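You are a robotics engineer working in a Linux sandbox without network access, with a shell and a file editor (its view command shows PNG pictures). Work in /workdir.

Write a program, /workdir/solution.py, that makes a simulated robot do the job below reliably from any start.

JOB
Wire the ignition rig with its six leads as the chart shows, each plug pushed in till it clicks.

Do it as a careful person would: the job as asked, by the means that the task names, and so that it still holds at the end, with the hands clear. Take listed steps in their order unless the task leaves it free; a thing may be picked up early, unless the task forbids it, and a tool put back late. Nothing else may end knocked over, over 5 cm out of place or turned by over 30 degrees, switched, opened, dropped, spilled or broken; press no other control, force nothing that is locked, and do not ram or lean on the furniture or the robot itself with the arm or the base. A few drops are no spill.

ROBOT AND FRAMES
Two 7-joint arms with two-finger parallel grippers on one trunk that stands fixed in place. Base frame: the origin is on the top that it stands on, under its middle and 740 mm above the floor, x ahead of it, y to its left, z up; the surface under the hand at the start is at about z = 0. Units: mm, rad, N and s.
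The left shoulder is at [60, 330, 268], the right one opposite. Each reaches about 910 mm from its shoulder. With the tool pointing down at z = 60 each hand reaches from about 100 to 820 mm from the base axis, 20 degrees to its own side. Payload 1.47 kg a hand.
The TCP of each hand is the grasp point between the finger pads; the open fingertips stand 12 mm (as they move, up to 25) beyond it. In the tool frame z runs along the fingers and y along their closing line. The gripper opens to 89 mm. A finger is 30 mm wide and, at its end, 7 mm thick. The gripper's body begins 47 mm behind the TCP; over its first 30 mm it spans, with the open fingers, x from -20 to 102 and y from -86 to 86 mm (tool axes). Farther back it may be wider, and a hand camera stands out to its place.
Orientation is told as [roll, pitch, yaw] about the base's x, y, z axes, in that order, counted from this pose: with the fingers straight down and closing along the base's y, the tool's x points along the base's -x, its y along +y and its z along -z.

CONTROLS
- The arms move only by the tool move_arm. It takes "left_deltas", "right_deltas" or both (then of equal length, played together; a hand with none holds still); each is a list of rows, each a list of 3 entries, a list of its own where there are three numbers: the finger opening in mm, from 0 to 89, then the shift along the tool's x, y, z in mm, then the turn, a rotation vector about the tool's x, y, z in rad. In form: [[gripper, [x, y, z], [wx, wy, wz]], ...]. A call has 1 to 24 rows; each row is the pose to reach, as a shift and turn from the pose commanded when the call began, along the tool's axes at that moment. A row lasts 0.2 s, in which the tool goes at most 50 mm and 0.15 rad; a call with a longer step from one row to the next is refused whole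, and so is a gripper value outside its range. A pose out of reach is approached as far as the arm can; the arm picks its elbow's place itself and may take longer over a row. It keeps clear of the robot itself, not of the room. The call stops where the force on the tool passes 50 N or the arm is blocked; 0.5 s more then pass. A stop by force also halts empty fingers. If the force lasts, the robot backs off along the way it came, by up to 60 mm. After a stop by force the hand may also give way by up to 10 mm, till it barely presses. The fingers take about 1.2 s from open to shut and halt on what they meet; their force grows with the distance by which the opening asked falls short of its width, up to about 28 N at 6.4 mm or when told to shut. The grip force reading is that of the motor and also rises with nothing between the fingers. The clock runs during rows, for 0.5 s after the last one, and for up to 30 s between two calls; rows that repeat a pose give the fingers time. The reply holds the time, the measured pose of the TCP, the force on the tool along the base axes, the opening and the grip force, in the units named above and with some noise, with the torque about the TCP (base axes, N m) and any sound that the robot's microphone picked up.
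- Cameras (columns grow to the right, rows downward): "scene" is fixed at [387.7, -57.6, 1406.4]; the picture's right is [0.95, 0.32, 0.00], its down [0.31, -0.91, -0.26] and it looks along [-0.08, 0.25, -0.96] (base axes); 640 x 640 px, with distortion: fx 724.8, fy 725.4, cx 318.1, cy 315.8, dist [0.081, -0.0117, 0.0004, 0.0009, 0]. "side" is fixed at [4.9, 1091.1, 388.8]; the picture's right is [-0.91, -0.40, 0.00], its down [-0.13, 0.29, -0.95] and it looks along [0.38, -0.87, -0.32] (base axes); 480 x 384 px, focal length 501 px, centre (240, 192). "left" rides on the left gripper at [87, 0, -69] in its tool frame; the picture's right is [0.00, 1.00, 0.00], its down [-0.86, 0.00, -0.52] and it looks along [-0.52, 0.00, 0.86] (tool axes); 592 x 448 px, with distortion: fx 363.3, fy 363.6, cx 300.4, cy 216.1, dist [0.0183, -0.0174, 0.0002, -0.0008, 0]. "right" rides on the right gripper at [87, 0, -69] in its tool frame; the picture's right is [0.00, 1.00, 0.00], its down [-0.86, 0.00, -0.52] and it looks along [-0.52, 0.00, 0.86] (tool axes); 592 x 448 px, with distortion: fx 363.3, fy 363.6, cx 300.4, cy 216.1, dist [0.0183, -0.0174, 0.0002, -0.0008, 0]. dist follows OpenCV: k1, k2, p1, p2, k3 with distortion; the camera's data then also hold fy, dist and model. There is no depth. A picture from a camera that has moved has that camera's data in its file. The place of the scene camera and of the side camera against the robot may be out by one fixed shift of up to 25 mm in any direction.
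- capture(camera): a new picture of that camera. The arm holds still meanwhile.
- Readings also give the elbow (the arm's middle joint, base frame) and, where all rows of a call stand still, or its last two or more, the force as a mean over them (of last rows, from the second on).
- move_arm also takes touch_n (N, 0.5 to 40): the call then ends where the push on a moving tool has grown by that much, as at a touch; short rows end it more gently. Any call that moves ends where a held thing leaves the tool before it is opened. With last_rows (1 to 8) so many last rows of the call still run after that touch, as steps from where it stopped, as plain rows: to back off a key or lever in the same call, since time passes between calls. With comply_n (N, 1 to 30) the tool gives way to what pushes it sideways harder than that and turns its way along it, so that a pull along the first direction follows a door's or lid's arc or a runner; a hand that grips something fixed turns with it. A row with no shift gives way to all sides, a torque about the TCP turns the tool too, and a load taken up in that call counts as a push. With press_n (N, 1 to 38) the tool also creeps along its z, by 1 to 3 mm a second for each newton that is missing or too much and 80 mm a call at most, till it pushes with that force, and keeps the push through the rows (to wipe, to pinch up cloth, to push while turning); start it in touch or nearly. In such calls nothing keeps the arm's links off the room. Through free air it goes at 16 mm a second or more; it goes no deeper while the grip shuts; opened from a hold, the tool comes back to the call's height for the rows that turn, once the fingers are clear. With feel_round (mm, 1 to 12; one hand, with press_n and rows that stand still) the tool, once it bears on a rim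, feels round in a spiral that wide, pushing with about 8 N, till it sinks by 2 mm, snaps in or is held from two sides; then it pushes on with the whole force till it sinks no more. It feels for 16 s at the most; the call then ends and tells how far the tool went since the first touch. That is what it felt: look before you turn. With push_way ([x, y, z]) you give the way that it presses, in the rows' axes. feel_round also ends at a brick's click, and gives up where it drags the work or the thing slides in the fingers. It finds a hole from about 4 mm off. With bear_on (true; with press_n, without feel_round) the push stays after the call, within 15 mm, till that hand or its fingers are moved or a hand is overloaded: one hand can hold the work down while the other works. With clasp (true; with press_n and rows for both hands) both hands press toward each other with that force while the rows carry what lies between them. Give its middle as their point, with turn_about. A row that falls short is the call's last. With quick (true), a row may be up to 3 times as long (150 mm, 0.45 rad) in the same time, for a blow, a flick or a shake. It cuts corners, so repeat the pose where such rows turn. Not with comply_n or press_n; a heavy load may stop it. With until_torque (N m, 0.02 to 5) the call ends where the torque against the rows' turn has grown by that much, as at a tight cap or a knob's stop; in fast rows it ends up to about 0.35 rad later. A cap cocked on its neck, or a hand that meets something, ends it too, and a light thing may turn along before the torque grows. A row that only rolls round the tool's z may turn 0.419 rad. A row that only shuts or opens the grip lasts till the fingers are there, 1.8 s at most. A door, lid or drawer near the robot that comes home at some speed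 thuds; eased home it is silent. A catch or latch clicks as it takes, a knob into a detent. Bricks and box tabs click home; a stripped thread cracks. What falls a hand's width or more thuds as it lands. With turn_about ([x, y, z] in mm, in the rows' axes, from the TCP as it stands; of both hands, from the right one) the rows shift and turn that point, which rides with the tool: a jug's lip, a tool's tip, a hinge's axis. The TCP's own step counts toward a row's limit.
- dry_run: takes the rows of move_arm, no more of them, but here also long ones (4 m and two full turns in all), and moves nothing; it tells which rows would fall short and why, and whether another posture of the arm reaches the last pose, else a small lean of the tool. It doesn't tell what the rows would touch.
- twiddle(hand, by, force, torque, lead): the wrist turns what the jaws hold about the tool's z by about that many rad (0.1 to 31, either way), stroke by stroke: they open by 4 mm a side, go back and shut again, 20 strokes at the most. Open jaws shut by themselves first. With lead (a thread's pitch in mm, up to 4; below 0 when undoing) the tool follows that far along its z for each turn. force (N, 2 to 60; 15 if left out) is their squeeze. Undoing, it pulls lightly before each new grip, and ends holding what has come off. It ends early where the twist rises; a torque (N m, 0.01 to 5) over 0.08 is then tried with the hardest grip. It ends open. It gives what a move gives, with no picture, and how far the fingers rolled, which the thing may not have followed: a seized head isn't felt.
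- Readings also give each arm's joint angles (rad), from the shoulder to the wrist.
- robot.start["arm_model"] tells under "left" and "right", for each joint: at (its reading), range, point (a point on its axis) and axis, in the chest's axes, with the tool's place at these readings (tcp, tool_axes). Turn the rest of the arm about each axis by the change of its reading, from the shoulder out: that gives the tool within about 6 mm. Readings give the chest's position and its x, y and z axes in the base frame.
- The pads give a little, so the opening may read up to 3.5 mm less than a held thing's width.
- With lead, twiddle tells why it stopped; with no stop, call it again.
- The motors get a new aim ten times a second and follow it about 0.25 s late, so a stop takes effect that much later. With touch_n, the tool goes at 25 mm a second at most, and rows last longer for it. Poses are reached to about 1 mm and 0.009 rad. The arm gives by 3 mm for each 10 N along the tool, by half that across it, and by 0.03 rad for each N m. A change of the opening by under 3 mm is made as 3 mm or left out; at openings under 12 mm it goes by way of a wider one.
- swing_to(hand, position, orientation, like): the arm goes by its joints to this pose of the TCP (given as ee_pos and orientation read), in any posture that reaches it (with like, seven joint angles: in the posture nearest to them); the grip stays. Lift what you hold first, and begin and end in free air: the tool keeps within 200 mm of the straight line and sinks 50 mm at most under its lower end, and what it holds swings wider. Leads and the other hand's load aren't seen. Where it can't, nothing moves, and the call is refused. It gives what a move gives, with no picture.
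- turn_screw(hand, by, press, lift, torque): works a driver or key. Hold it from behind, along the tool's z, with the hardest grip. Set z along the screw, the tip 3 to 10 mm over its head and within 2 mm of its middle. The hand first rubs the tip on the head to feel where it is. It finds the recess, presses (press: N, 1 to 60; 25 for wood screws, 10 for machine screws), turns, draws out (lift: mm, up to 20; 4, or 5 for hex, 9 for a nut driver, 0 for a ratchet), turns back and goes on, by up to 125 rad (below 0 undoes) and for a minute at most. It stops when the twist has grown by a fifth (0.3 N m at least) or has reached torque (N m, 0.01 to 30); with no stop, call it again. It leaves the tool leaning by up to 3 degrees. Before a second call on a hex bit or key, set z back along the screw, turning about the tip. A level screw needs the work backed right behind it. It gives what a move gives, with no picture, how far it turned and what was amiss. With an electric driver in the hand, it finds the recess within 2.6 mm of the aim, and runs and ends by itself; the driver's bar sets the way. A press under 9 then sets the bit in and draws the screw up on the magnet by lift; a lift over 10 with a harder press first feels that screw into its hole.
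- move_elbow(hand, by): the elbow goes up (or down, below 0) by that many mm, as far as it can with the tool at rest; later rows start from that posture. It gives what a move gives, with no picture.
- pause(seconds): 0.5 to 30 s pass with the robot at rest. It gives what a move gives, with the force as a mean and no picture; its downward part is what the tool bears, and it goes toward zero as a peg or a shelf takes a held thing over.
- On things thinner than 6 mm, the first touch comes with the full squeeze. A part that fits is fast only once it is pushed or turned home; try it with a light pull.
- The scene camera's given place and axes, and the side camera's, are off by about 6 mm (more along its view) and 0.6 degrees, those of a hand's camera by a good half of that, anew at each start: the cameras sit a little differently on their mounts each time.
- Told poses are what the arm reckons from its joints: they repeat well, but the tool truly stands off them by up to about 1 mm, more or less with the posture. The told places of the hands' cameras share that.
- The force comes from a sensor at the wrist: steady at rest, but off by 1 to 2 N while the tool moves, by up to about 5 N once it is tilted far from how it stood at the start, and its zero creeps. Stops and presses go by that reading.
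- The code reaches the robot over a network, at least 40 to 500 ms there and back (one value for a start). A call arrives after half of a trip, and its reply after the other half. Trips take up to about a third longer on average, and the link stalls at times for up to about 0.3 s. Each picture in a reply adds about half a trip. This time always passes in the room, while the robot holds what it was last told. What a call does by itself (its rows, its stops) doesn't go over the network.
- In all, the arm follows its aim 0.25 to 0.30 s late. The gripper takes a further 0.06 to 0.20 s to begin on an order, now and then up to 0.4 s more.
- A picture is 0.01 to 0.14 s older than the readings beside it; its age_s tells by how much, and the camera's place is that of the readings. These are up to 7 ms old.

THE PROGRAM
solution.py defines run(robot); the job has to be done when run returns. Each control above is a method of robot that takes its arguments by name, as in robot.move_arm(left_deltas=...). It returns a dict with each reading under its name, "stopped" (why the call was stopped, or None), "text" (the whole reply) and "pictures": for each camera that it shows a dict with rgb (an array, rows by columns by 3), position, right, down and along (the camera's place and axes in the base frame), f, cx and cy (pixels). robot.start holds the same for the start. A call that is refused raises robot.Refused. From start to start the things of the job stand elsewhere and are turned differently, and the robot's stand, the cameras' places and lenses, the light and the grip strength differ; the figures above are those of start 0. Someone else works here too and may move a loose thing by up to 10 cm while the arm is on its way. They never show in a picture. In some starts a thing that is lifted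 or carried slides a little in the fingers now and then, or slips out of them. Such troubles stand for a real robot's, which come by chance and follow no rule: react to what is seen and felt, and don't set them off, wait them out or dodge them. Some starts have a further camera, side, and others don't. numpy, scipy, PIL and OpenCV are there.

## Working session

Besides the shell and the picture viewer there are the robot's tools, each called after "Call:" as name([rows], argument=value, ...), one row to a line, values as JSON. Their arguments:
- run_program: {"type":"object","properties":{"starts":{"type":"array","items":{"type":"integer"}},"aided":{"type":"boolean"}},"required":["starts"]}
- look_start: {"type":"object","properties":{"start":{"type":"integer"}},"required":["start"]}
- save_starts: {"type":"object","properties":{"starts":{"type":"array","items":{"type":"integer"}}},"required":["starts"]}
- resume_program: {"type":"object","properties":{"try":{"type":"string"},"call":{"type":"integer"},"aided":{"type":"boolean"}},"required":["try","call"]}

Start 0 reads:
time: 0.0
left_ee_pos: [385.3, 541.5, 297.6]
left_orientation: [-0.002, 0.0, 0.0]
left_wrist_force: [0.0, 0.0, 0.0]
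left_wrist_torque: [0.0, 0.0, 0.0]
left_gripper_width: 88.8
left_grasp_force: 0.1
left_joint angles: [-0.876, -0.318, 0.258, 2.152, 0.084, 1.3, 2.489]
left_elbow: [41.9, 288.0, 562.0]
right_ee_pos: [462.5, 3.4, 289.9]
right_orientation: [0.0, 0.0, 0.0]
right_wrist_force: [0.0, 0.0, 0.0]
right_wrist_torque: [0.0, 0.0, 0.0]
right_gripper_width: 88.8
right_grasp_force: 0.1
right_joint angles: [0.511, 0.154, 0.197, 1.681, -0.031, 1.312, -2.428]
right_elbow: [138.0, -273.8, 550.0]
chest position: [0.1, 0.2, 267.9]
chest axes: [[1.0, 0.0, 0.0], [0.0, 1.0, 0.0], [0.0, 0.0, 1.0]]
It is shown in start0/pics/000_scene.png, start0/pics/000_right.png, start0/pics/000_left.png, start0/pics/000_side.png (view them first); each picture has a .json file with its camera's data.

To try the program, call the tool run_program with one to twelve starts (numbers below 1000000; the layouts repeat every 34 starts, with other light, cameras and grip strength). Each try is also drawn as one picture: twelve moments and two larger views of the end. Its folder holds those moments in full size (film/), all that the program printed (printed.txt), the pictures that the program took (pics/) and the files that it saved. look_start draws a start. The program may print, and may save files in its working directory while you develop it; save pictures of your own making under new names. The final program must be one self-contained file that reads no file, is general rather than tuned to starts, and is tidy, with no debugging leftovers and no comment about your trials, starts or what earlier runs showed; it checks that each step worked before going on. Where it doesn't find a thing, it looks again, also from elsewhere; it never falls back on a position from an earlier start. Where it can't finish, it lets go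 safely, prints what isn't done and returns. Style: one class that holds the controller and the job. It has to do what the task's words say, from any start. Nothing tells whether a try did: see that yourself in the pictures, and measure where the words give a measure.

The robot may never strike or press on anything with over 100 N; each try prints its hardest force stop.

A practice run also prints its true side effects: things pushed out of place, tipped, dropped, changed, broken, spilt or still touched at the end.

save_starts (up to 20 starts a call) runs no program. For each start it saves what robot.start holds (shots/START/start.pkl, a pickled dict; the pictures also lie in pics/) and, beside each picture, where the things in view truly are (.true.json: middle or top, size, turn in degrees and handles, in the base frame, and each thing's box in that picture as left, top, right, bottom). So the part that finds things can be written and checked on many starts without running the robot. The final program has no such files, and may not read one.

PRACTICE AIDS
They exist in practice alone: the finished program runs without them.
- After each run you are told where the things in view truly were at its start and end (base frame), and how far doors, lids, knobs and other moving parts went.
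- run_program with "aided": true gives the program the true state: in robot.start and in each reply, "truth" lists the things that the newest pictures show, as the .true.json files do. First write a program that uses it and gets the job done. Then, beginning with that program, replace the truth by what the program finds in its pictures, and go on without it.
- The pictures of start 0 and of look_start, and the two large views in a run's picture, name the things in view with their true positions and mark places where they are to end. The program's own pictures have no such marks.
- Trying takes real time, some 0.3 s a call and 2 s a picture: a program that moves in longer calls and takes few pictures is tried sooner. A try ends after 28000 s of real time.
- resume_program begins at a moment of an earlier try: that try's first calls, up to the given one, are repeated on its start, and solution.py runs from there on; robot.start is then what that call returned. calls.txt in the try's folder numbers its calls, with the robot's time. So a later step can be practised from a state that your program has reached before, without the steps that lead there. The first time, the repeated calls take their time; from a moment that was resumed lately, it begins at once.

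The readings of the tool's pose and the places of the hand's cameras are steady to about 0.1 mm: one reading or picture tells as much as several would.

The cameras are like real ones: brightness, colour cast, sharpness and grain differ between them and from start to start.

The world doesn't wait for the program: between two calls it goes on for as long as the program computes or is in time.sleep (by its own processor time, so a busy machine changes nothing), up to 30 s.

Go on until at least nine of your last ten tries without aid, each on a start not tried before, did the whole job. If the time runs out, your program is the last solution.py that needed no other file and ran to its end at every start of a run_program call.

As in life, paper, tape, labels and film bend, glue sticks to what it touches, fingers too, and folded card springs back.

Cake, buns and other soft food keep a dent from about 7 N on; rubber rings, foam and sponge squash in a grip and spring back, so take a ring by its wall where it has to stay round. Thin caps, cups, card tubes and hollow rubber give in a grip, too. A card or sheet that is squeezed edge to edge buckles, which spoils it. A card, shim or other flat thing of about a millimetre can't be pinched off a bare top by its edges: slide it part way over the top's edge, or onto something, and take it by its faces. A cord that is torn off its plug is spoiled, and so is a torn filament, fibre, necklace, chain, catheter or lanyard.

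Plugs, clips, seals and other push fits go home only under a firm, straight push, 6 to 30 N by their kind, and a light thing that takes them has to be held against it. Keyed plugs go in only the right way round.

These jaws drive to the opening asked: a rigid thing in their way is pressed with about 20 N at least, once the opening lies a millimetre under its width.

```bash
cd /workdir; ls -laR . | head -50; for f in start0/pics/*.json; do echo $f; cat $f; echo; done; nproc; free -g; python3 -c "import cv2, scipy, numpy, sys; print(cv2.__version__, scipy.__version__, numpy.__version__, sys.version)"; pip list 2>/dev/null
```

```text
.:
total 16
drwxr-xr-x  4 agent agent 4096 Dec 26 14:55 .
drwxr-xr-x 22 root  root  4096 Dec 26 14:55 ..
drwxr-xr-x  2 agent agent 4096 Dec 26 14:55 pics
drwxr-xr-x  3 agent agent 4096 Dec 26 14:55 start0

./pics:
total 8
drwxr-xr-x 2 agent agent 4096 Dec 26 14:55 .
drwxr-xr-x 4 agent agent 4096 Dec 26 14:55 ..

./start0:
total 12
drwxr-xr-x 3 agent agent 4096 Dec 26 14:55 .
drwxr-xr-x 4 agent agent 4096 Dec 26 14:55 ..
drwxr-xr-x 2 agent agent 4096 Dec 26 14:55 pics

./start0/pics:
total 1592
drwxr-xr-x 2 agent agent   4096 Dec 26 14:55 .
drwxr-xr-x 3 agent agent   4096 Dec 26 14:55 ..
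-rw-r--r-- 1 agent agent    273 Jan  1  1970 000_left.json
-rw-r--r-- 1 agent agent 369850 Jan  1  1970 000_left.png
-rw-r--r-- 1 agent agent    269 Jan  1  1970 000_right.json
-rw-r--r-- 1 agent agent 355681 Jan  1  1970 000_right.png
-rw-r--r-- 1 agent agent    270 Jan  1  1970 000_scene.json
-rw-r--r-- 1 agent agent 558878 Jan  1  1970 000_scene.png
-rw-r--r-- 1 agent agent    194 Jan  1  1970 000_side.json
-rw-r--r-- 1 agent agent 313643 Jan  1  1970 000_side.png
start0/pics/000_left.json
{"position": [298.9, 541.6, 367.1], "right": [0.0005, 1.0, -0.0006], "down": [0.8553, -0.0001, 0.5181], "along": [0.5181, -0.0008, -0.8553], "f": 363.3, "cx": 300.4, "cy": 216.1, "fy": 363.6, "dist": [0.0183, -0.0174, 0.0002, -0.0008, 0], "model": "radial", "age_s": 0.035}
start0/pics/000_right.json
{"position": [376.5, 3.8, 359.2], "right": [0.0003, 1.0, 0.0009], "down": [0.8553, -0.0007, 0.5181], "along": [0.5181, 0.0006, -0.8553], "f": 363.3, "cx": 300.4, "cy": 216.1, "fy": 363.6, "dist": [0.0183, -0.0174, 0.0002, -0.0008, 0], "model": "radial", "age_s": 0.052}
start0/pics/000_scene.json
{"position": [387.7, -57.6, 1406.4], "right": [0.9479, 0.3186, 0.0], "down": [0.3074, -0.9146, -0.2626], "along": [-0.0837, 0.249, -0.9649], "f": 724.8, "cx": 318.1, "cy": 315.8, "fy": 725.4, "dist": [0.081, -0.0117, 0.0004, 0.0009, 0], "model": "radial", "age_s": 0.08}
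start0/pics/000_side.json
{"position": [4.9, 1091.1, 388.8], "right": [-0.9145, -0.4046, 0.0], "down": [-0.1299, 0.2936, -0.9471], "along": [0.3832, -0.8661, -0.321], "f": 500.8, "cx": 240.0, "cy": 192.0, "age_s": 0.078}
2
               total        used        free      shared  buff/cache   available
Mem:               3           0           3           0           0           3
Swap:              0           0           0
4.12.0 1.16.1 2.3.5 3.13.15 (main, Aug  5 2026, 12:25:43) [GCC 15.3.0]
```

View /workdir/start0/pics/000_scene.png

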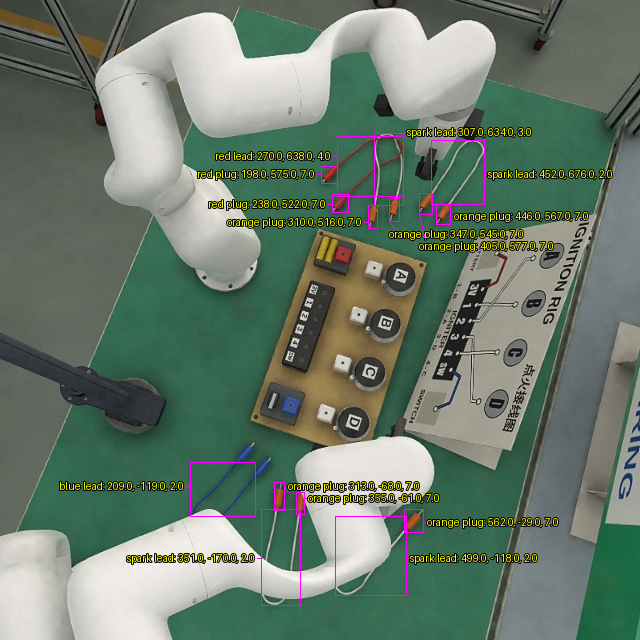

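View /workdir/start0/pics/000_right.png

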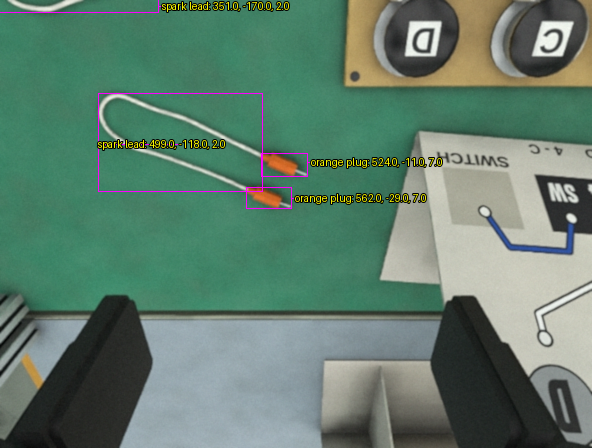

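View /workdir/start0/pics/000_left.png

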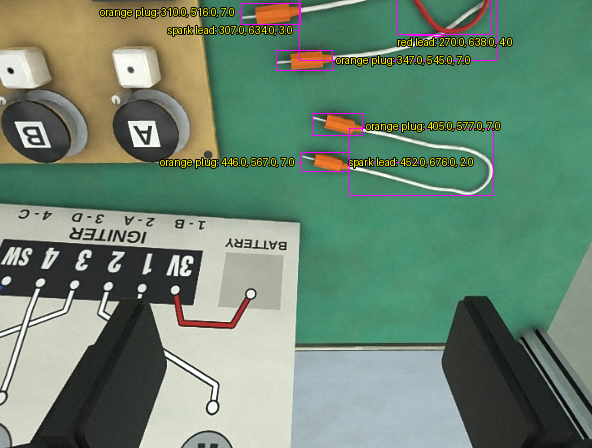

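View /workdir/start0/pics/000_side.png

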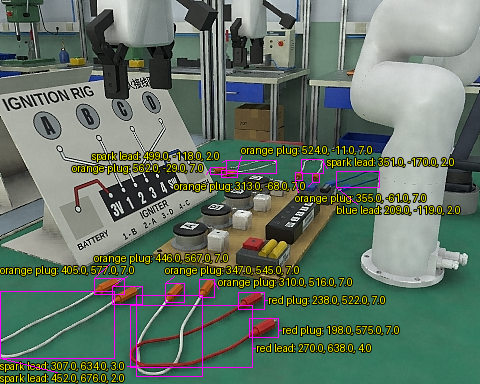

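Call:
save_starts(starts=[0,1,2,3,4,5,6,7,8,9,10,11,12,13,14,15,16,17,18,19])

```text
shots/0: start.pkl, pics/000_scene.true.json, pics/000_right.true.json, pics/000_left.true.json, pics/000_side.true.json
shots/1: start.pkl, pics/000_scene.true.json, pics/000_right.true.json, pics/000_left.true.json, pics/000_side.true.json
shots/2: start.pkl, pics/000_scene.true.json, pics/000_right.true.json, pics/000_left.true.json, pics/000_side.true.json
shots/3: start.pkl, pics/000_scene.true.json, pics/000_right.true.json, pics/000_left.true.json, pics/000_side.true.json
shots/4: start.pkl, pics/000_scene.true.json, pics/000_right.true.json, pics/000_left.true.json, pics/000_side.true.json
shots/5: start.pkl, pics/000_scene.true.json, pics/000_right.true.json, pics/000_left.true.json, pics/000_side.true.json
shots/6: start.pkl, pics/000_scene.true.json, pics/000_right.true.json, pics/000_left.true.json, pics/000_side.true.json
shots/7: start.pkl, pics/000_scene.true.json, pics/000_right.true.json, pics/000_left.true.json, pics/000_side.true.json
shots/8: start.pkl, pics/000_scene.true.json, pics/000_right.true.json, pics/000_left.true.json, pics/000_side.true.json
shots/9: start.pkl, pics/000_scene.true.json, pics/000_right.true.json, pics/000_left.true.json, pics/000_side.true.json
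shots/10: start.pkl, pics/000_scene.true.json, pics/000_right.true.json, pics/000_left.true.json, pics/000_side.true.json
shots/11: start.pkl, pics/000_scene.true.json, pics/000_right.true.json, pics/000_left.true.json, pics/000_side.true.json
shots/12: start.pkl, pics/000_scene.true.json, pics/000_right.true.json, pics/000_left.true.json, pics/000_side.true.json
shots/13: start.pkl, pics/000_scene.true.json, pics/000_right.true.json, pics/000_left.true.json, pics/000_side.true.json
shots/14: start.pkl, pics/000_scene.true.json, pics/000_right.true.json, pics/000_left.true.json, pics/000_side.true.json
shots/15: start.pkl, pics/000_scene.true.json, pics/000_right.true.json, pics/000_left.true.json, pics/000_side.true.json
shots/16: start.pkl, pics/000_scene.true.json, pics/000_right.true.json, pics/000_left.true.json, pics/000_side.true.json
shots/17: start.pkl, pics/000_scene.true.json, pics/000_right.true.json, pics/000_left.true.json, pics/000_side.true.json
shots/18: start.pkl, pics/000_scene.true.json, pics/000_right.true.json, pics/000_left.true.json, pics/000_side.true.json
shots/19: start.pkl, pics/000_scene.true.json, pics/000_right.true.json, pics/000_left.true.json, pics/000_side.true.json
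```

Call:
save_starts(starts=[20,21,22,23,24,25,26,27,28,29,30,31,32,33])

```text
shots/20: start.pkl, pics/000_scene.true.json, pics/000_right.true.json, pics/000_left.true.json, pics/000_side.true.json
shots/21: start.pkl, pics/000_scene.true.json, pics/000_right.true.json, pics/000_left.true.json, pics/000_side.true.json
shots/22: start.pkl, pics/000_scene.true.json, pics/000_right.true.json, pics/000_left.true.json, pics/000_side.true.json
shots/23: start.pkl, pics/000_scene.true.json, pics/000_right.true.json, pics/000_left.true.json, pics/000_side.true.json
shots/24: start.pkl, pics/000_scene.true.json, pics/000_right.true.json, pics/000_left.true.json, pics/000_side.true.json
shots/25: start.pkl, pics/000_scene.true.json, pics/000_right.true.json, pics/000_left.true.json, pics/000_side.true.json
shots/26: start.pkl, pics/000_scene.true.json, pics/000_right.true.json, pics/000_left.true.json, pics/000_side.true.json
shots/27: start.pkl, pics/000_scene.true.json, pics/000_right.true.json, pics/000_left.true.json, pics/000_side.true.json
shots/28: start.pkl, pics/000_scene.true.json, pics/000_right.true.json, pics/000_left.true.json, pics/000_side.true.json
shots/29: start.pkl, pics/000_scene.true.json, pics/000_right.true.json, pics/000_left.true.json, pics/000_side.true.json
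shots/30: start.pkl, pics/000_scene.true.json, pics/000_right.true.json, pics/000_left.true.json, pics/000_side.true.json
shots/31: start.pkl, pics/000_scene.true.json, pics/000_right.true.json, pics/000_left.true.json, pics/000_side.true.json
shots/32: start.pkl, pics/000_scene.true.json, pics/000_right.true.json, pics/000_left.true.json, pics/000_side.true.json
shots/33: start.pkl, pics/000_scene.true.json, pics/000_right.true.json, pics/000_left.true.json, pics/000_side.true.json
```

```bash
cd /workdir; ls -R shots/0; cat shots/0/pics/000_scene.true.json; echo; python3 -c "
import pickle
s=pickle.load(open('shots/0/start.pkl','rb'))
for k,v in s.items():
    if k=='pictures':
        for c,p in v.items(): print(c,{a:(b if a!='rgb' else b.shape) for a,b in p.items()})
    else: print(k,repr(v))
"
```

```text
shots/0:
pics
start.pkl

shots/0/pics:
000_left.json
000_left.png
000_left.true.json
000_right.json
000_right.png
000_right.true.json
000_scene.json
000_scene.png
000_scene.true.json
000_side.json
000_side.png
000_side.true.json
{"time_s": 0.0, "things": [{"name": "spark lead", "centre": [307.0, 634.0, 3.0], "corners": [[273.0, 696.0, 2.0], [308.0, 539.0, 7.0], [345.0, 568.0, 7.0], [298.0, 703.0, 2.0]], "top_z": 7.0, "box": [374, 133, 403, 205]}, {"name": "orange plug", "centre": [310.0, 516.0, 7.0], "size": [13.0, 13.0, 51.0], "yaw": -62.0, "tilt": 90, "foot_top_z": [0.0, 13.0], "box": [368, 205, 377, 228]}, {"name": "orange plug", "centre": [347.0, 545.0, 7.0], "size": [13.0, 13.0, 51.0], "yaw": -13.0, "tilt": 90, "foot_top_z": [0.0, 13.0], "box": [389, 198, 399, 221]}, {"name": "spark lead", "centre": [452.0, 676.0, 2.0], "corners": [[411.0, 600.0, 7.0], [452.0, 589.0, 7.0], [485.0, 736.0, 2.0], [453.0, 744.0, 2.0]], "top_z": 7.0, "box": [431, 140, 484, 204]},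 {"name": "orange plug", "centre": [405.0, 577.0, 7.0], "size": [13.0, 13.0, 51.0], "yaw": -126.0, "tilt": 90, "foot_top_z": [0.0, 13.0], "box": [419, 193, 432, 214]}, {"name": "orange plug", "centre": [446.0, 567.0, 7.0], "size": [13.0, 13.0, 51.0], "yaw": -105.0, "tilt": 90, "foot_top_z": [0.0, 13.0], "box": [436, 204, 450, 224]}, {"name": "spark lead", "centre": [351.0, -170.0, 2.0], "corners": [[317.0, -91.0, 7.0], [348.0, -242.0, 2.0], [377.0, -238.0, 2.0], [359.0, -84.0, 7.0]], "top_z": 7.0, "box": [261, 509, 300, 605]}, {"name": "orange plug", "centre": [313.0, -68.0, 7.0], "size": [13.0, 13.0, 51.0], "yaw": -106.0, "tilt": 90, "foot_top_z": [0.0, 13.0], "box": [274, 482, 284, 510]}, {"name": "orange plug", "centre": [355.0, -61.0, 7.0], "size": [13.0, 13.0, 51.0], "yaw": -78.0, "tilt": 90, "foot_top_z": [0.0, 13.0], "box": [296, 492, 304, 514]}, {"name": "spark lead", "centre": [499.0, -118.0, 2.0], "corners": [[456.0, -176.0, 2.0], [483.0, -188.0, 2.0], [552.0, -50.0, 7.0], [514.0, -33.0, 7.0]], "top_z": 7.0, "box": [335, 516, 406, 595]}, {"name": "orange plug", "centre": [524.0, -11.0, 7.0], "size": [13.0, 13.0, 51.0], "yaw": -139.0, "tilt": 90, "foot_top_z": [0.0, 13.0]}, {"name": "orange plug", "centre": [562.0, -29.0, 7.0], "size": [13.0, 13.0, 51.0], "yaw": -112.0, "tilt": 90, "foot_top_z": [0.0, 13.0], "box": [404, 509, 423, 532]}, {"name": "red lead", "centre": [270.0, 638.0, 4.0], "corners": [[207.0, 595.0, 7.0], [246.0, 541.0, 7.0], [324.0, 679.0, 6.0], [296.0, 700.0, 7.0]], "top_z": 7.0, "box": [337, 136, 403, 196]}, {"name": "red plug", "centre": [198.0, 575.0, 7.0], "size": [13.0, 13.0, 46.0], "yaw": -34.0, "tilt": 90, "foot_top_z": [0.0, 13.0], "box": [321, 166, 337, 183]}, {"name": "red plug", "centre": [238.0, 522.0, 7.0], "size": [13.0, 13.0, 46.0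], "yaw": -16.0, "tilt": 90, "foot_top_z": [0.0, 13.0], "box": [332, 194, 348, 212]}, {"name": "blue lead", "centre": [209.0, -119.0, 2.0], "corners": [[173.0, -181.0, 2.0], [200.0, -189.0, 2.0], [259.0, -49.0, 7.0], [220.0, -34.0, 7.0]], "top_z": 7.0, "box": [190, 462, 255, 516]}]}
stopped None
text 'time: 0.0\nleft_ee_pos: [385.3, 541.5, 297.6]\nleft_orientation: [-0.002, 0.0, 0.0]\nleft_wrist_force: [0.0, 0.0, 0.0]\nleft_wrist_torque: [0.0, 0.0, 0.0]\nleft_gripper_width: 88.8\nleft_grasp_force: 0.1\nleft_joint angles: [-0.876, -0.318, 0.258, 2.152, 0.084, 1.3, 2.489]\nleft_elbow: [41.9, 288.0, 562.0]\nright_ee_pos: [462.5, 3.4, 289.9]\nright_orientation: [0.0, 0.0, 0.0]\nright_wrist_force: [0.0, 0.0, 0.0]\nright_wrist_torque: [0.0, 0.0, 0.0]\nright_gripper_width: 88.8\nright_grasp_force: 0.1\nright_joint angles: [0.511, 0.154, 0.197, 1.681, -0.031, 1.312, -2.428]\nright_elbow: [138.0, -273.8, 550.0]\nchest position: [0.1, 0.2, 267.9]\nchest axes: [[1.0, 0.0, 0.0], [0.0, 1.0, 0.0], [0.0, 0.0, 1.0]]'
time 0.0
left_ee_pos [385.3, 541.5, 297.6]
left_orientation [-0.002, 0.0, 0.0]
left_wrist_force [0.0, 0.0, 0.0]
left_wrist_torque [0.0, 0.0, 0.0]
left_gripper_width 88.8
left_grasp_force 0.1
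left_joint angles [-0.876, -0.318, 0.258, 2.152, 0.084, 1.3, 2.489]
left_elbow [41.9, 288.0, 562.0]
right_ee_pos [462.5, 3.4, 289.9]
right_orientation [0.0, 0.0, 0.0]
right_wrist_force [0.0, 0.0, 0.0]
right_wrist_torque [0.0, 0.0, 0.0]
right_gripper_width 88.8
right_grasp_force 0.1
right_joint angles [0.511, 0.154, 0.197, 1.681, -0.031, 1.312, -2.428]
right_elbow [138.0, -273.8, 550.0]
chest position [0.1, 0.2, 267.9]
chest axes [[1.0, 0.0, 0.0], [0.0, 1.0, 0.0], [0.0, 0.0, 1.0]]
scene {'position': array([ 387.7,  -57.6, 1406.4]), 'right': array([0.9479, 0.3186, 0.    ]), 'down': array([ 0.3074, -0.9146, -0.2626]), 'along': array([-0.0837,  0.249 , -0.9649]), 'f': 724.8, 'cx': 318.1, 'cy': 315.8, 'fy': 725.4, 'dist': array([ 0.081 , -0.0117,  0.0004,  0.0009,  0.    ]), 'model': 'radial', 'age_s': 0.08, 'rgb': (640, 640, 3)}
right {'position': array([376.5,   3.8, 359.2]), 'right': array([3.e-04, 1.e+00, 9.e-04]), 'down': array([ 8.553e-01, -7.000e-04,  5.181e-01]), 'along': array([ 5.181e-01,  6.000e-04, -8.553e-01]), 'f': 363.3, 'cx': 300.4, 'cy': 216.1, 'fy': 363.6, 'dist': array([ 0.0183, -0.0174,  0.0002, -0.0008,  0.    ]), 'model': 'radial', 'age_s': 0.052, 'rgb': (448, 592, 3)}
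left {'position': array([298.9, 541.6, 367.1]), 'right': array([ 5.e-04,  1.e+00, -6.e-04]), 'down': array([ 8.553e-01, -1.000e-04,  5.181e-01]), 'along': array([ 5.181e-01, -8.000e-04, -8.553e-01]), 'f': 363.3, 'cx': 300.4, 'cy': 216.1, 'fy': 363.6, 'dist': array([ 0.0183, -0.0174,  0.0002, -0.0008,  0.    ]), 'model': 'radial', 'age_s': 0.035, 'rgb': (448, 592, 3)}
side {'position': array([   4.9, 1091.1,  388.8]), 'right': array([-0.9145, -0.4046,  0.    ]), 'down': array([-0.1299,  0.2936, -0.9471]), 'along': array([ 0.3832, -0.8661, -0.321 ]), 'f': 500.8, 'cx': 240.0, 'cy': 192.0, 'age_s': 0.078, 'rgb': (384, 480, 3)}
arm_model {'left': {'at': [-0.87546, -0.31835, 0.25831, 2.15234, 0.08395, 1.29992, 2.48954], 'range': [[-3.05433, 3.05433], [-2.02458, 2.05949], [-3.05433, 3.05433], [-0.05236, 3.15905], [-3.05433, 3.05433], [-1.65806, 3.10669], [-3.05433, 3.05433]], 'point': [[60.0, 330.0, 0.0], [60.0, 330.0, 0.0], [1.3, 259.6, 278.3], [42.4, 288.0, 294.2], [325.1, 495.7, 276.5], [325.1, 495.7, 276.5], [385.4, 541.6, 179.4]], 'axis': [[0.0, 0.0, -1.0], [-0.7678, 0.6407, 0.0], [0.2005, 0.2403, -0.9498], [-0.5869, 0.8057, 0.0799], [-0.7657, -0.5844, 0.2689], [-0.6069, 0.7948, -0.0009], [0.0005, 0.0015, 1.0]], 'slides': [False, False, False, False, False, False, False], 'tcp': [385.4, 541.4, 29.6], 'tool_axes': [[-1.0, 0.0, 0.0005], [0.0, 1.0, -0.0015], [-0.0005, -0.0015, -1.0]]}, 'right': {'at': [0.51103, 0.15324, 0.19705, 1.68005, -0.03072, 1.31179, -2.42863], 'range': [[-3.05433, 3.05433], [-2.02458, 2.05949], [-3.05433, 3.05433], [-0.05236, 3.15905], [-3.05433, 3.05433], [-1.65806, 3.10669], [-3.05433, 3.05433]], 'point': [[60.0, -330.0, 0.0], [60.0, -330.0, 0.0], [99.0, -308.1, 289.6], [138.3, -274.3, 281.8], [405.2, -46.4, 268.8], [405.2, -46.4, 268.8], [462.6, 3.4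, 171.8]], 'axis': [[0.0, 0.0, 1.0], [-0.489, 0.8723, 0.0], [0.1331, 0.0746, 0.9883], [-0.6483, 0.7608, 0.0299], [0.7307, 0.6327, -0.2565], [-0.6546, 0.756, 0.0001], [-0.0003, -0.0001, -1.0]], 'slides': [False, False, False, False, False, False, False], 'tcp': [462.6, 3.3, 22.0], 'tool_axes': [[-1.0, -0.0006, 0.0003], [-0.0006, 1.0, -0.0001], [-0.0003, -0.0001, -1.0]]}}
```

```bash
cd /workdir; mkdir -p v; cat > mont.py <<'E'
import sys, cv2, numpy as np
def mont(ims, cols, out=None):
    h=max(i.shape[0] for i in ims); w=max(i.shape[1] for i in ims)
    rows=(len(ims)+cols-1)//cols
    M=np.zeros((rows*h,cols*w,3),np.uint8)
    for k,i in enumerate(ims):
        if i.ndim==2: i=cv2.cvtColor(i,cv2.COLOR_GRAY2BGR)
        M[k//cols*h:k//cols*h+i.shape[0],k%cols*w:k%cols*w+i.shape[1]]=i
    if out: cv2.imwrite(out,M)
    return M
E
python3 -c "
from mont import *
for g in range(4):
    ims=[]
    for s in range(g*9,min(34,g*9+9)):
        i=cv2.imread(f'shots/{s}/pics/000_scene.png'); cv2.putText(i,str(s),(10,30),0,1,(0,0,255),2); ims.append(i)
    mont(ims,3,f'v/sc{g}.png')
"
```

```text
(no output)
```

View /workdir/v/sc0.png

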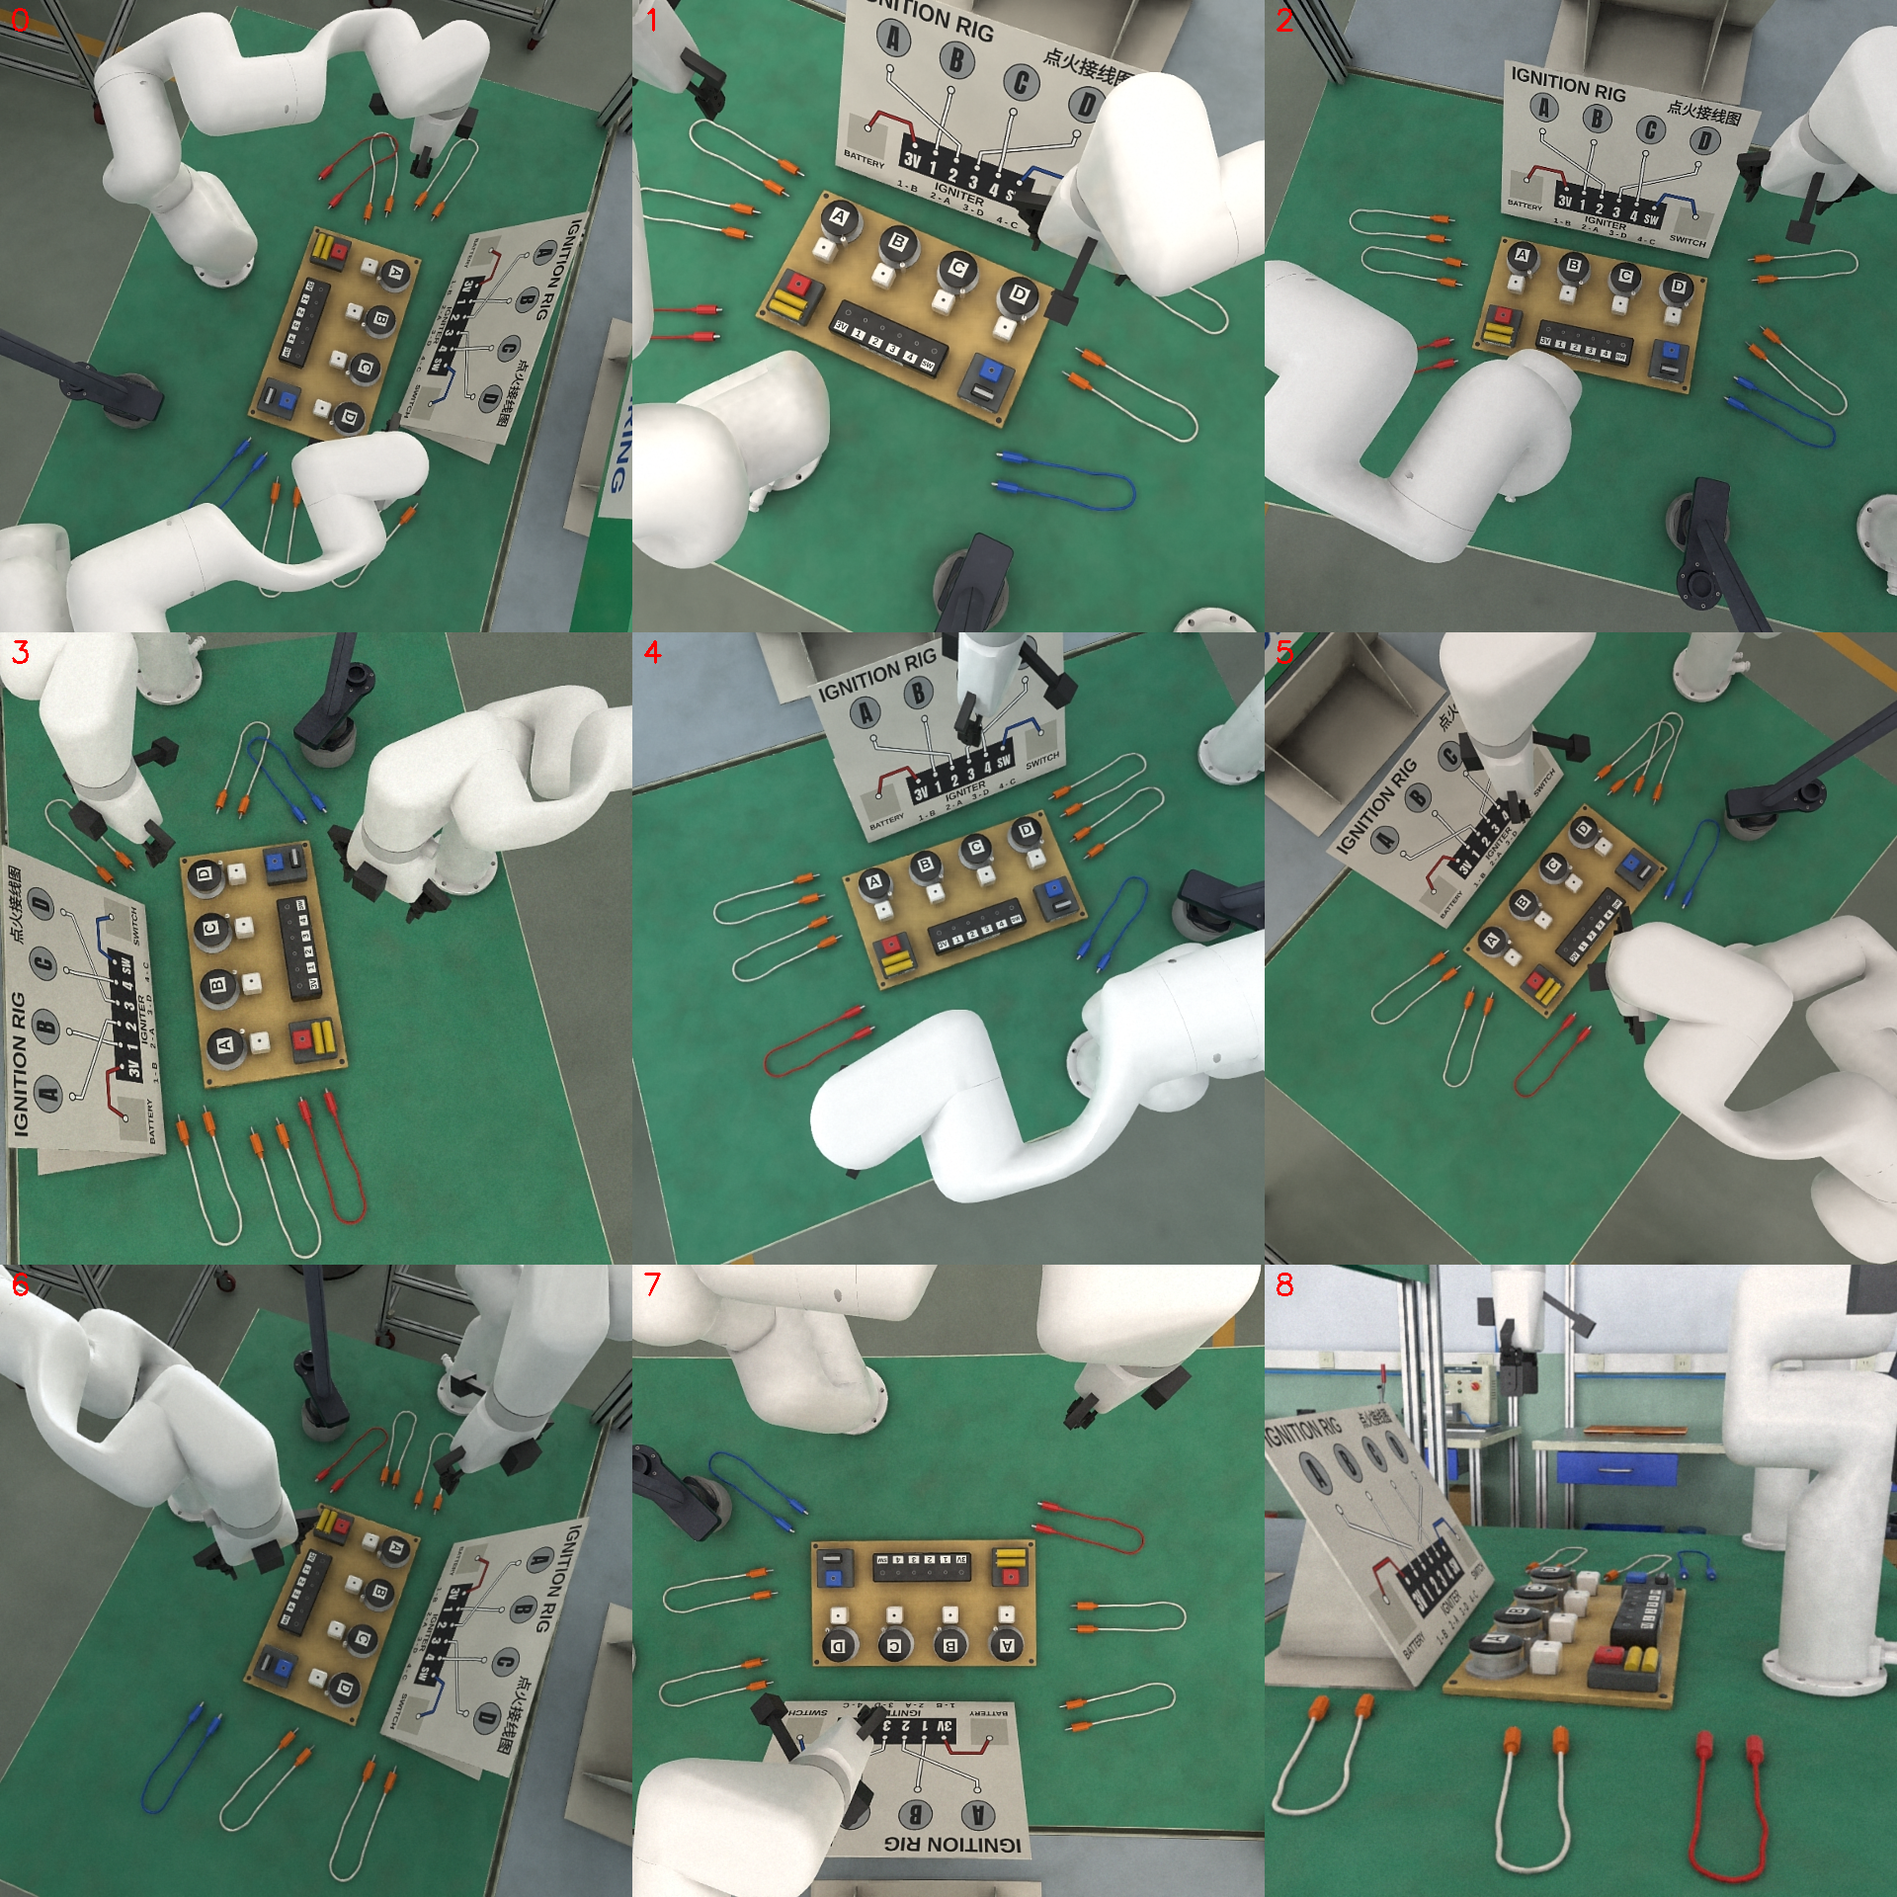

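```bash
cd /workdir; python3 -c "
from mont import *
ims=[]
for s in range(9,34):
    i=cv2.imread(f'shots/{s}/pics/000_scene.png'); i=cv2.resize(i,(400,400),interpolation=cv2.INTER_AREA); cv2.putText(i,str(s),(10,30),0,1,(0,0,255),2); ims.append(i)
mont(ims,5,f'v/sc1.png')
"
python3 - <<'E'
import json,pickle,glob
for s in range(34):
    st=pickle.load(open(f'/workdir/shots/{s}/start.pkl','rb'))
    names={}
    for f in glob.glob(f'/workdir/shots/{s}/pics/*.true.json'):
        for t in json.load(open(f))['things']:
            names.setdefault(t['name'],set()).add(tuple(t['centre']))
    print(s,st['left_ee_pos'],st['right_ee_pos'],st['left_orientation'][2],st['right_orientation'][2],st['pictures']['scene']['position'],{k:len(v) for k,v in names.items() if 'plug' not in k and 'lead' not in k}, [ (round(st['pictures'][c]['f']),st['pictures'][c]['rgb'].shape[:2]) for c in ('left','right')])
E
```

```text
0 [385.3, 541.5, 297.6] [462.5, 3.4, 289.9] 0.0 0.0 [ 387.7  -57.6 1406.4] {} [(363, (448, 592)), (363, (448, 592))]
1 [365.7, 526.3, 355.7] [388.9, 49.5, 317.5] -0.005 0.0 [  87.1   84.  1044.1] {} [(363, (448, 592)), (363, (448, 592))]
2 [186.4, 710.1, 297.3] [462.8, 8.2, 332.6] 0.0 0.0 [  27.5  203.  1101.7] {} [(363, (448, 592)), (363, (448, 592))]
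3 [335.4, 319.4, 356.1] [462.7, 1.6, 342.5] 0.002 0.0 [ 763.4  506.6 1342.4] {} [(363, (448, 592)), (363, (448, 592))]
4 [351.6, 512.6, 303.8] [462.8, 4.2, 347.8] 0.002 0.0 [ 310.2  458.5 1024.9] {} [(363, (448, 592)), (363, (448, 592))]
5 [335.2, 318.8, 361.8] [462.7, 16.0, 335.7] -0.001 0.0 [ 407.4  323.8 1060.9] {} [(363, (448, 592)), (363, (448, 592))]
6 [386.0, 65.4, 353.5] [376.9, -268.6, 337.8] 0.0 0.0 [ 644.5 -312.2 1034.8] {} [(363, (448, 592)), (363, (448, 592))]
7 [386.1, 528.2, 361.6] [462.8, -6.2, 349.7] -0.002 0.0 [ 400.8  247.  1086.1] {} [(363, (448, 592)), (363, (448, 592))]
8 [67.9, 730.5, 266.6] [462.1, 18.4, 290.0] 0.0 0.0 [ 194.6 1190.4  337.8] {} [(363, (448, 592)), (363, (448, 592))]
9 [332.9, 321.7, 350.0] [462.5, 1.0, 344.1] 0.0 0.0 [ 621.2  371.5 1046.3] {} [(363, (448, 592)), (363, (448, 592))]
10 [342.5, 492.1, 361.3] [461.8, 29.7, 317.6] 0.0 -0.002 [ 396.8  568.  1021.8] {} [(363, (448, 592)), (363, (448, 592))]
11 [389.8, 36.8, 326.6] [444.6, -481.4, 292.3] 0.0 -0.002 [  55.2  -94.2 1010.3] {} [(363, (448, 592)), (363, (448, 592))]
12 [446.5, 479.8, 335.7] [383.8, 77.4, 334.6] -0.002 0.0 [ 595.2   54.4 1052.5] {} [(363, (448, 592)), (363, (448, 592))]
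13 [439.7, 438.7, 355.1] [462.4, 31.5, 313.3] 0.0 -0.002 [ 340.7   50.3 1083.6] {} [(363, (448, 592)), (363, (448, 592))]
14 [342.8, 311.0, 352.1] [390.8, -29.4, 304.9] 0.0 0.0 [ 205.7  -77.3 1037.5] {} [(363, (448, 592)), (363, (448, 592))]
15 [388.1, 52.2, 355.7] [429.7, -373.2, 293.4] 0.0 0.0 [-158.8 -133.2  888.9] {} [(363, (448, 592)), (363, (448, 592))]
16 [463.2, 5.6, 269.6] [381.8, -324.1, 315.9] 0.0 -0.002 [ 437.1 -208.7 1068.9] {} [(363, (448, 592)), (363, (448, 592))]
17 [356.7, 499.1, 361.1] [462.7, 7.5, 272.8] 0.002 0.0 [  32.7   26.2 1007.5] {} [(363, (448, 592)), (363, (448, 592))]
18 [404.3, 479.3, 275.3] [457.0, 76.4, 256.7] 0.002 0.0 [  74.9  -35.2 1049.4] {} [(363, (448, 592)), (363, (448, 592))]
19 [419.5, 383.1, 323.9] [462.8, 1.5, 320.9] 0.0 0.0 [ 208.8   31.5 1062.4] {} [(363, (448, 592)), (363, (448, 592))]
20 [383.2, 79.3, 353.9] [397.9, -339.8, 345.1] 0.0 0.0 [ 338.1  -78.2 1098.4] {} [(363, (448, 592)), (363, (448, 592))]
21 [331.9, 462.8, 361.6] [388.8, 47.9, 348.8] 0.0 0.0 [ 417.6  471.  1423. ] {} [(363, (448, 592)), (363, (448, 592))]
22 [384.3, 74.9, 304.3] [390.7, -342.6, 336.3] 0.0 0.0 [ 444.6 -280.2 1090.1] {} [(363, (448, 592)), (363, (448, 592))]
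23 [388.8, 44.2, 300.9] [409.3, -356.6, 301.0] -0.002 0.0 [ 226.4 -556.3 1390.7] {} [(363, (448, 592)), (363, (448, 592))]
24 [383.7, 371.4, 298.8] [462.4, 18.5, 282.4] 0.0 0.0 [ 539.   389.9 1038.7] {} [(363, (448, 592)), (363, (448, 592))]
25 [386.4, 58.0, 290.7] [350.8, -301.7, 346.5] -0.002 0.0 [ 575.4 -409.1 1061.4] {} [(363, (448, 592)), (363, (448, 592))]
26 [454.8, 450.8, 263.6] [462.8, 4.7, 287.0] -0.002 -0.002 [ 164.1  313.4 1048.1] {} [(363, (448, 592)), (363, (448, 592))]
27 [534.1, 36.9, 278.8] [409.2, -289.4, 269.0] 0.0 0.0 [ 626.5 -283.2 1074.2] {} [(363, (448, 592)), (363, (448, 592))]
28 [68.0, 730.6, 356.9] [502.3, 28.1, 273.3] 0.0 0.0 [ 298.6  114.5 1106.3] {} [(363, (448, 592)), (363, (448, 592))]
29 [395.2, 504.3, 343.4] [462.1, 19.1, 357.2] -0.002 0.0 [ 260.    65.9 1081.9] {} [(363, (448, 592)), (363, (448, 592))]
30 [388.6, 509.7, 301.1] [388.0, 51.8, 330.0] 0.0 0.0 [ 319.3  256.7 1067.3] {} [(363, (448, 592)), (363, (448, 592))]
31 [386.9, 494.6, 326.8] [388.6, 46.6, 342.1] 0.002 0.0 [  46.9   28.9 1016.1] {} [(363, (448, 592)), (363, (448, 592))]
32 [68.7, 730.8, 308.5] [383.3, 77.9, 300.2] 0.0 0.0 [ 197.4  454.  1452.3] {} [(363, (448, 592)), (363, (448, 592))]
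33 [390.0, 35.5, 312.4] [370.3, -276.8, 312.4] 0.0 0.002 [ 361.3 -310.5 1091. ] {} [(363, (448, 592)), (363, (448, 592))]
```

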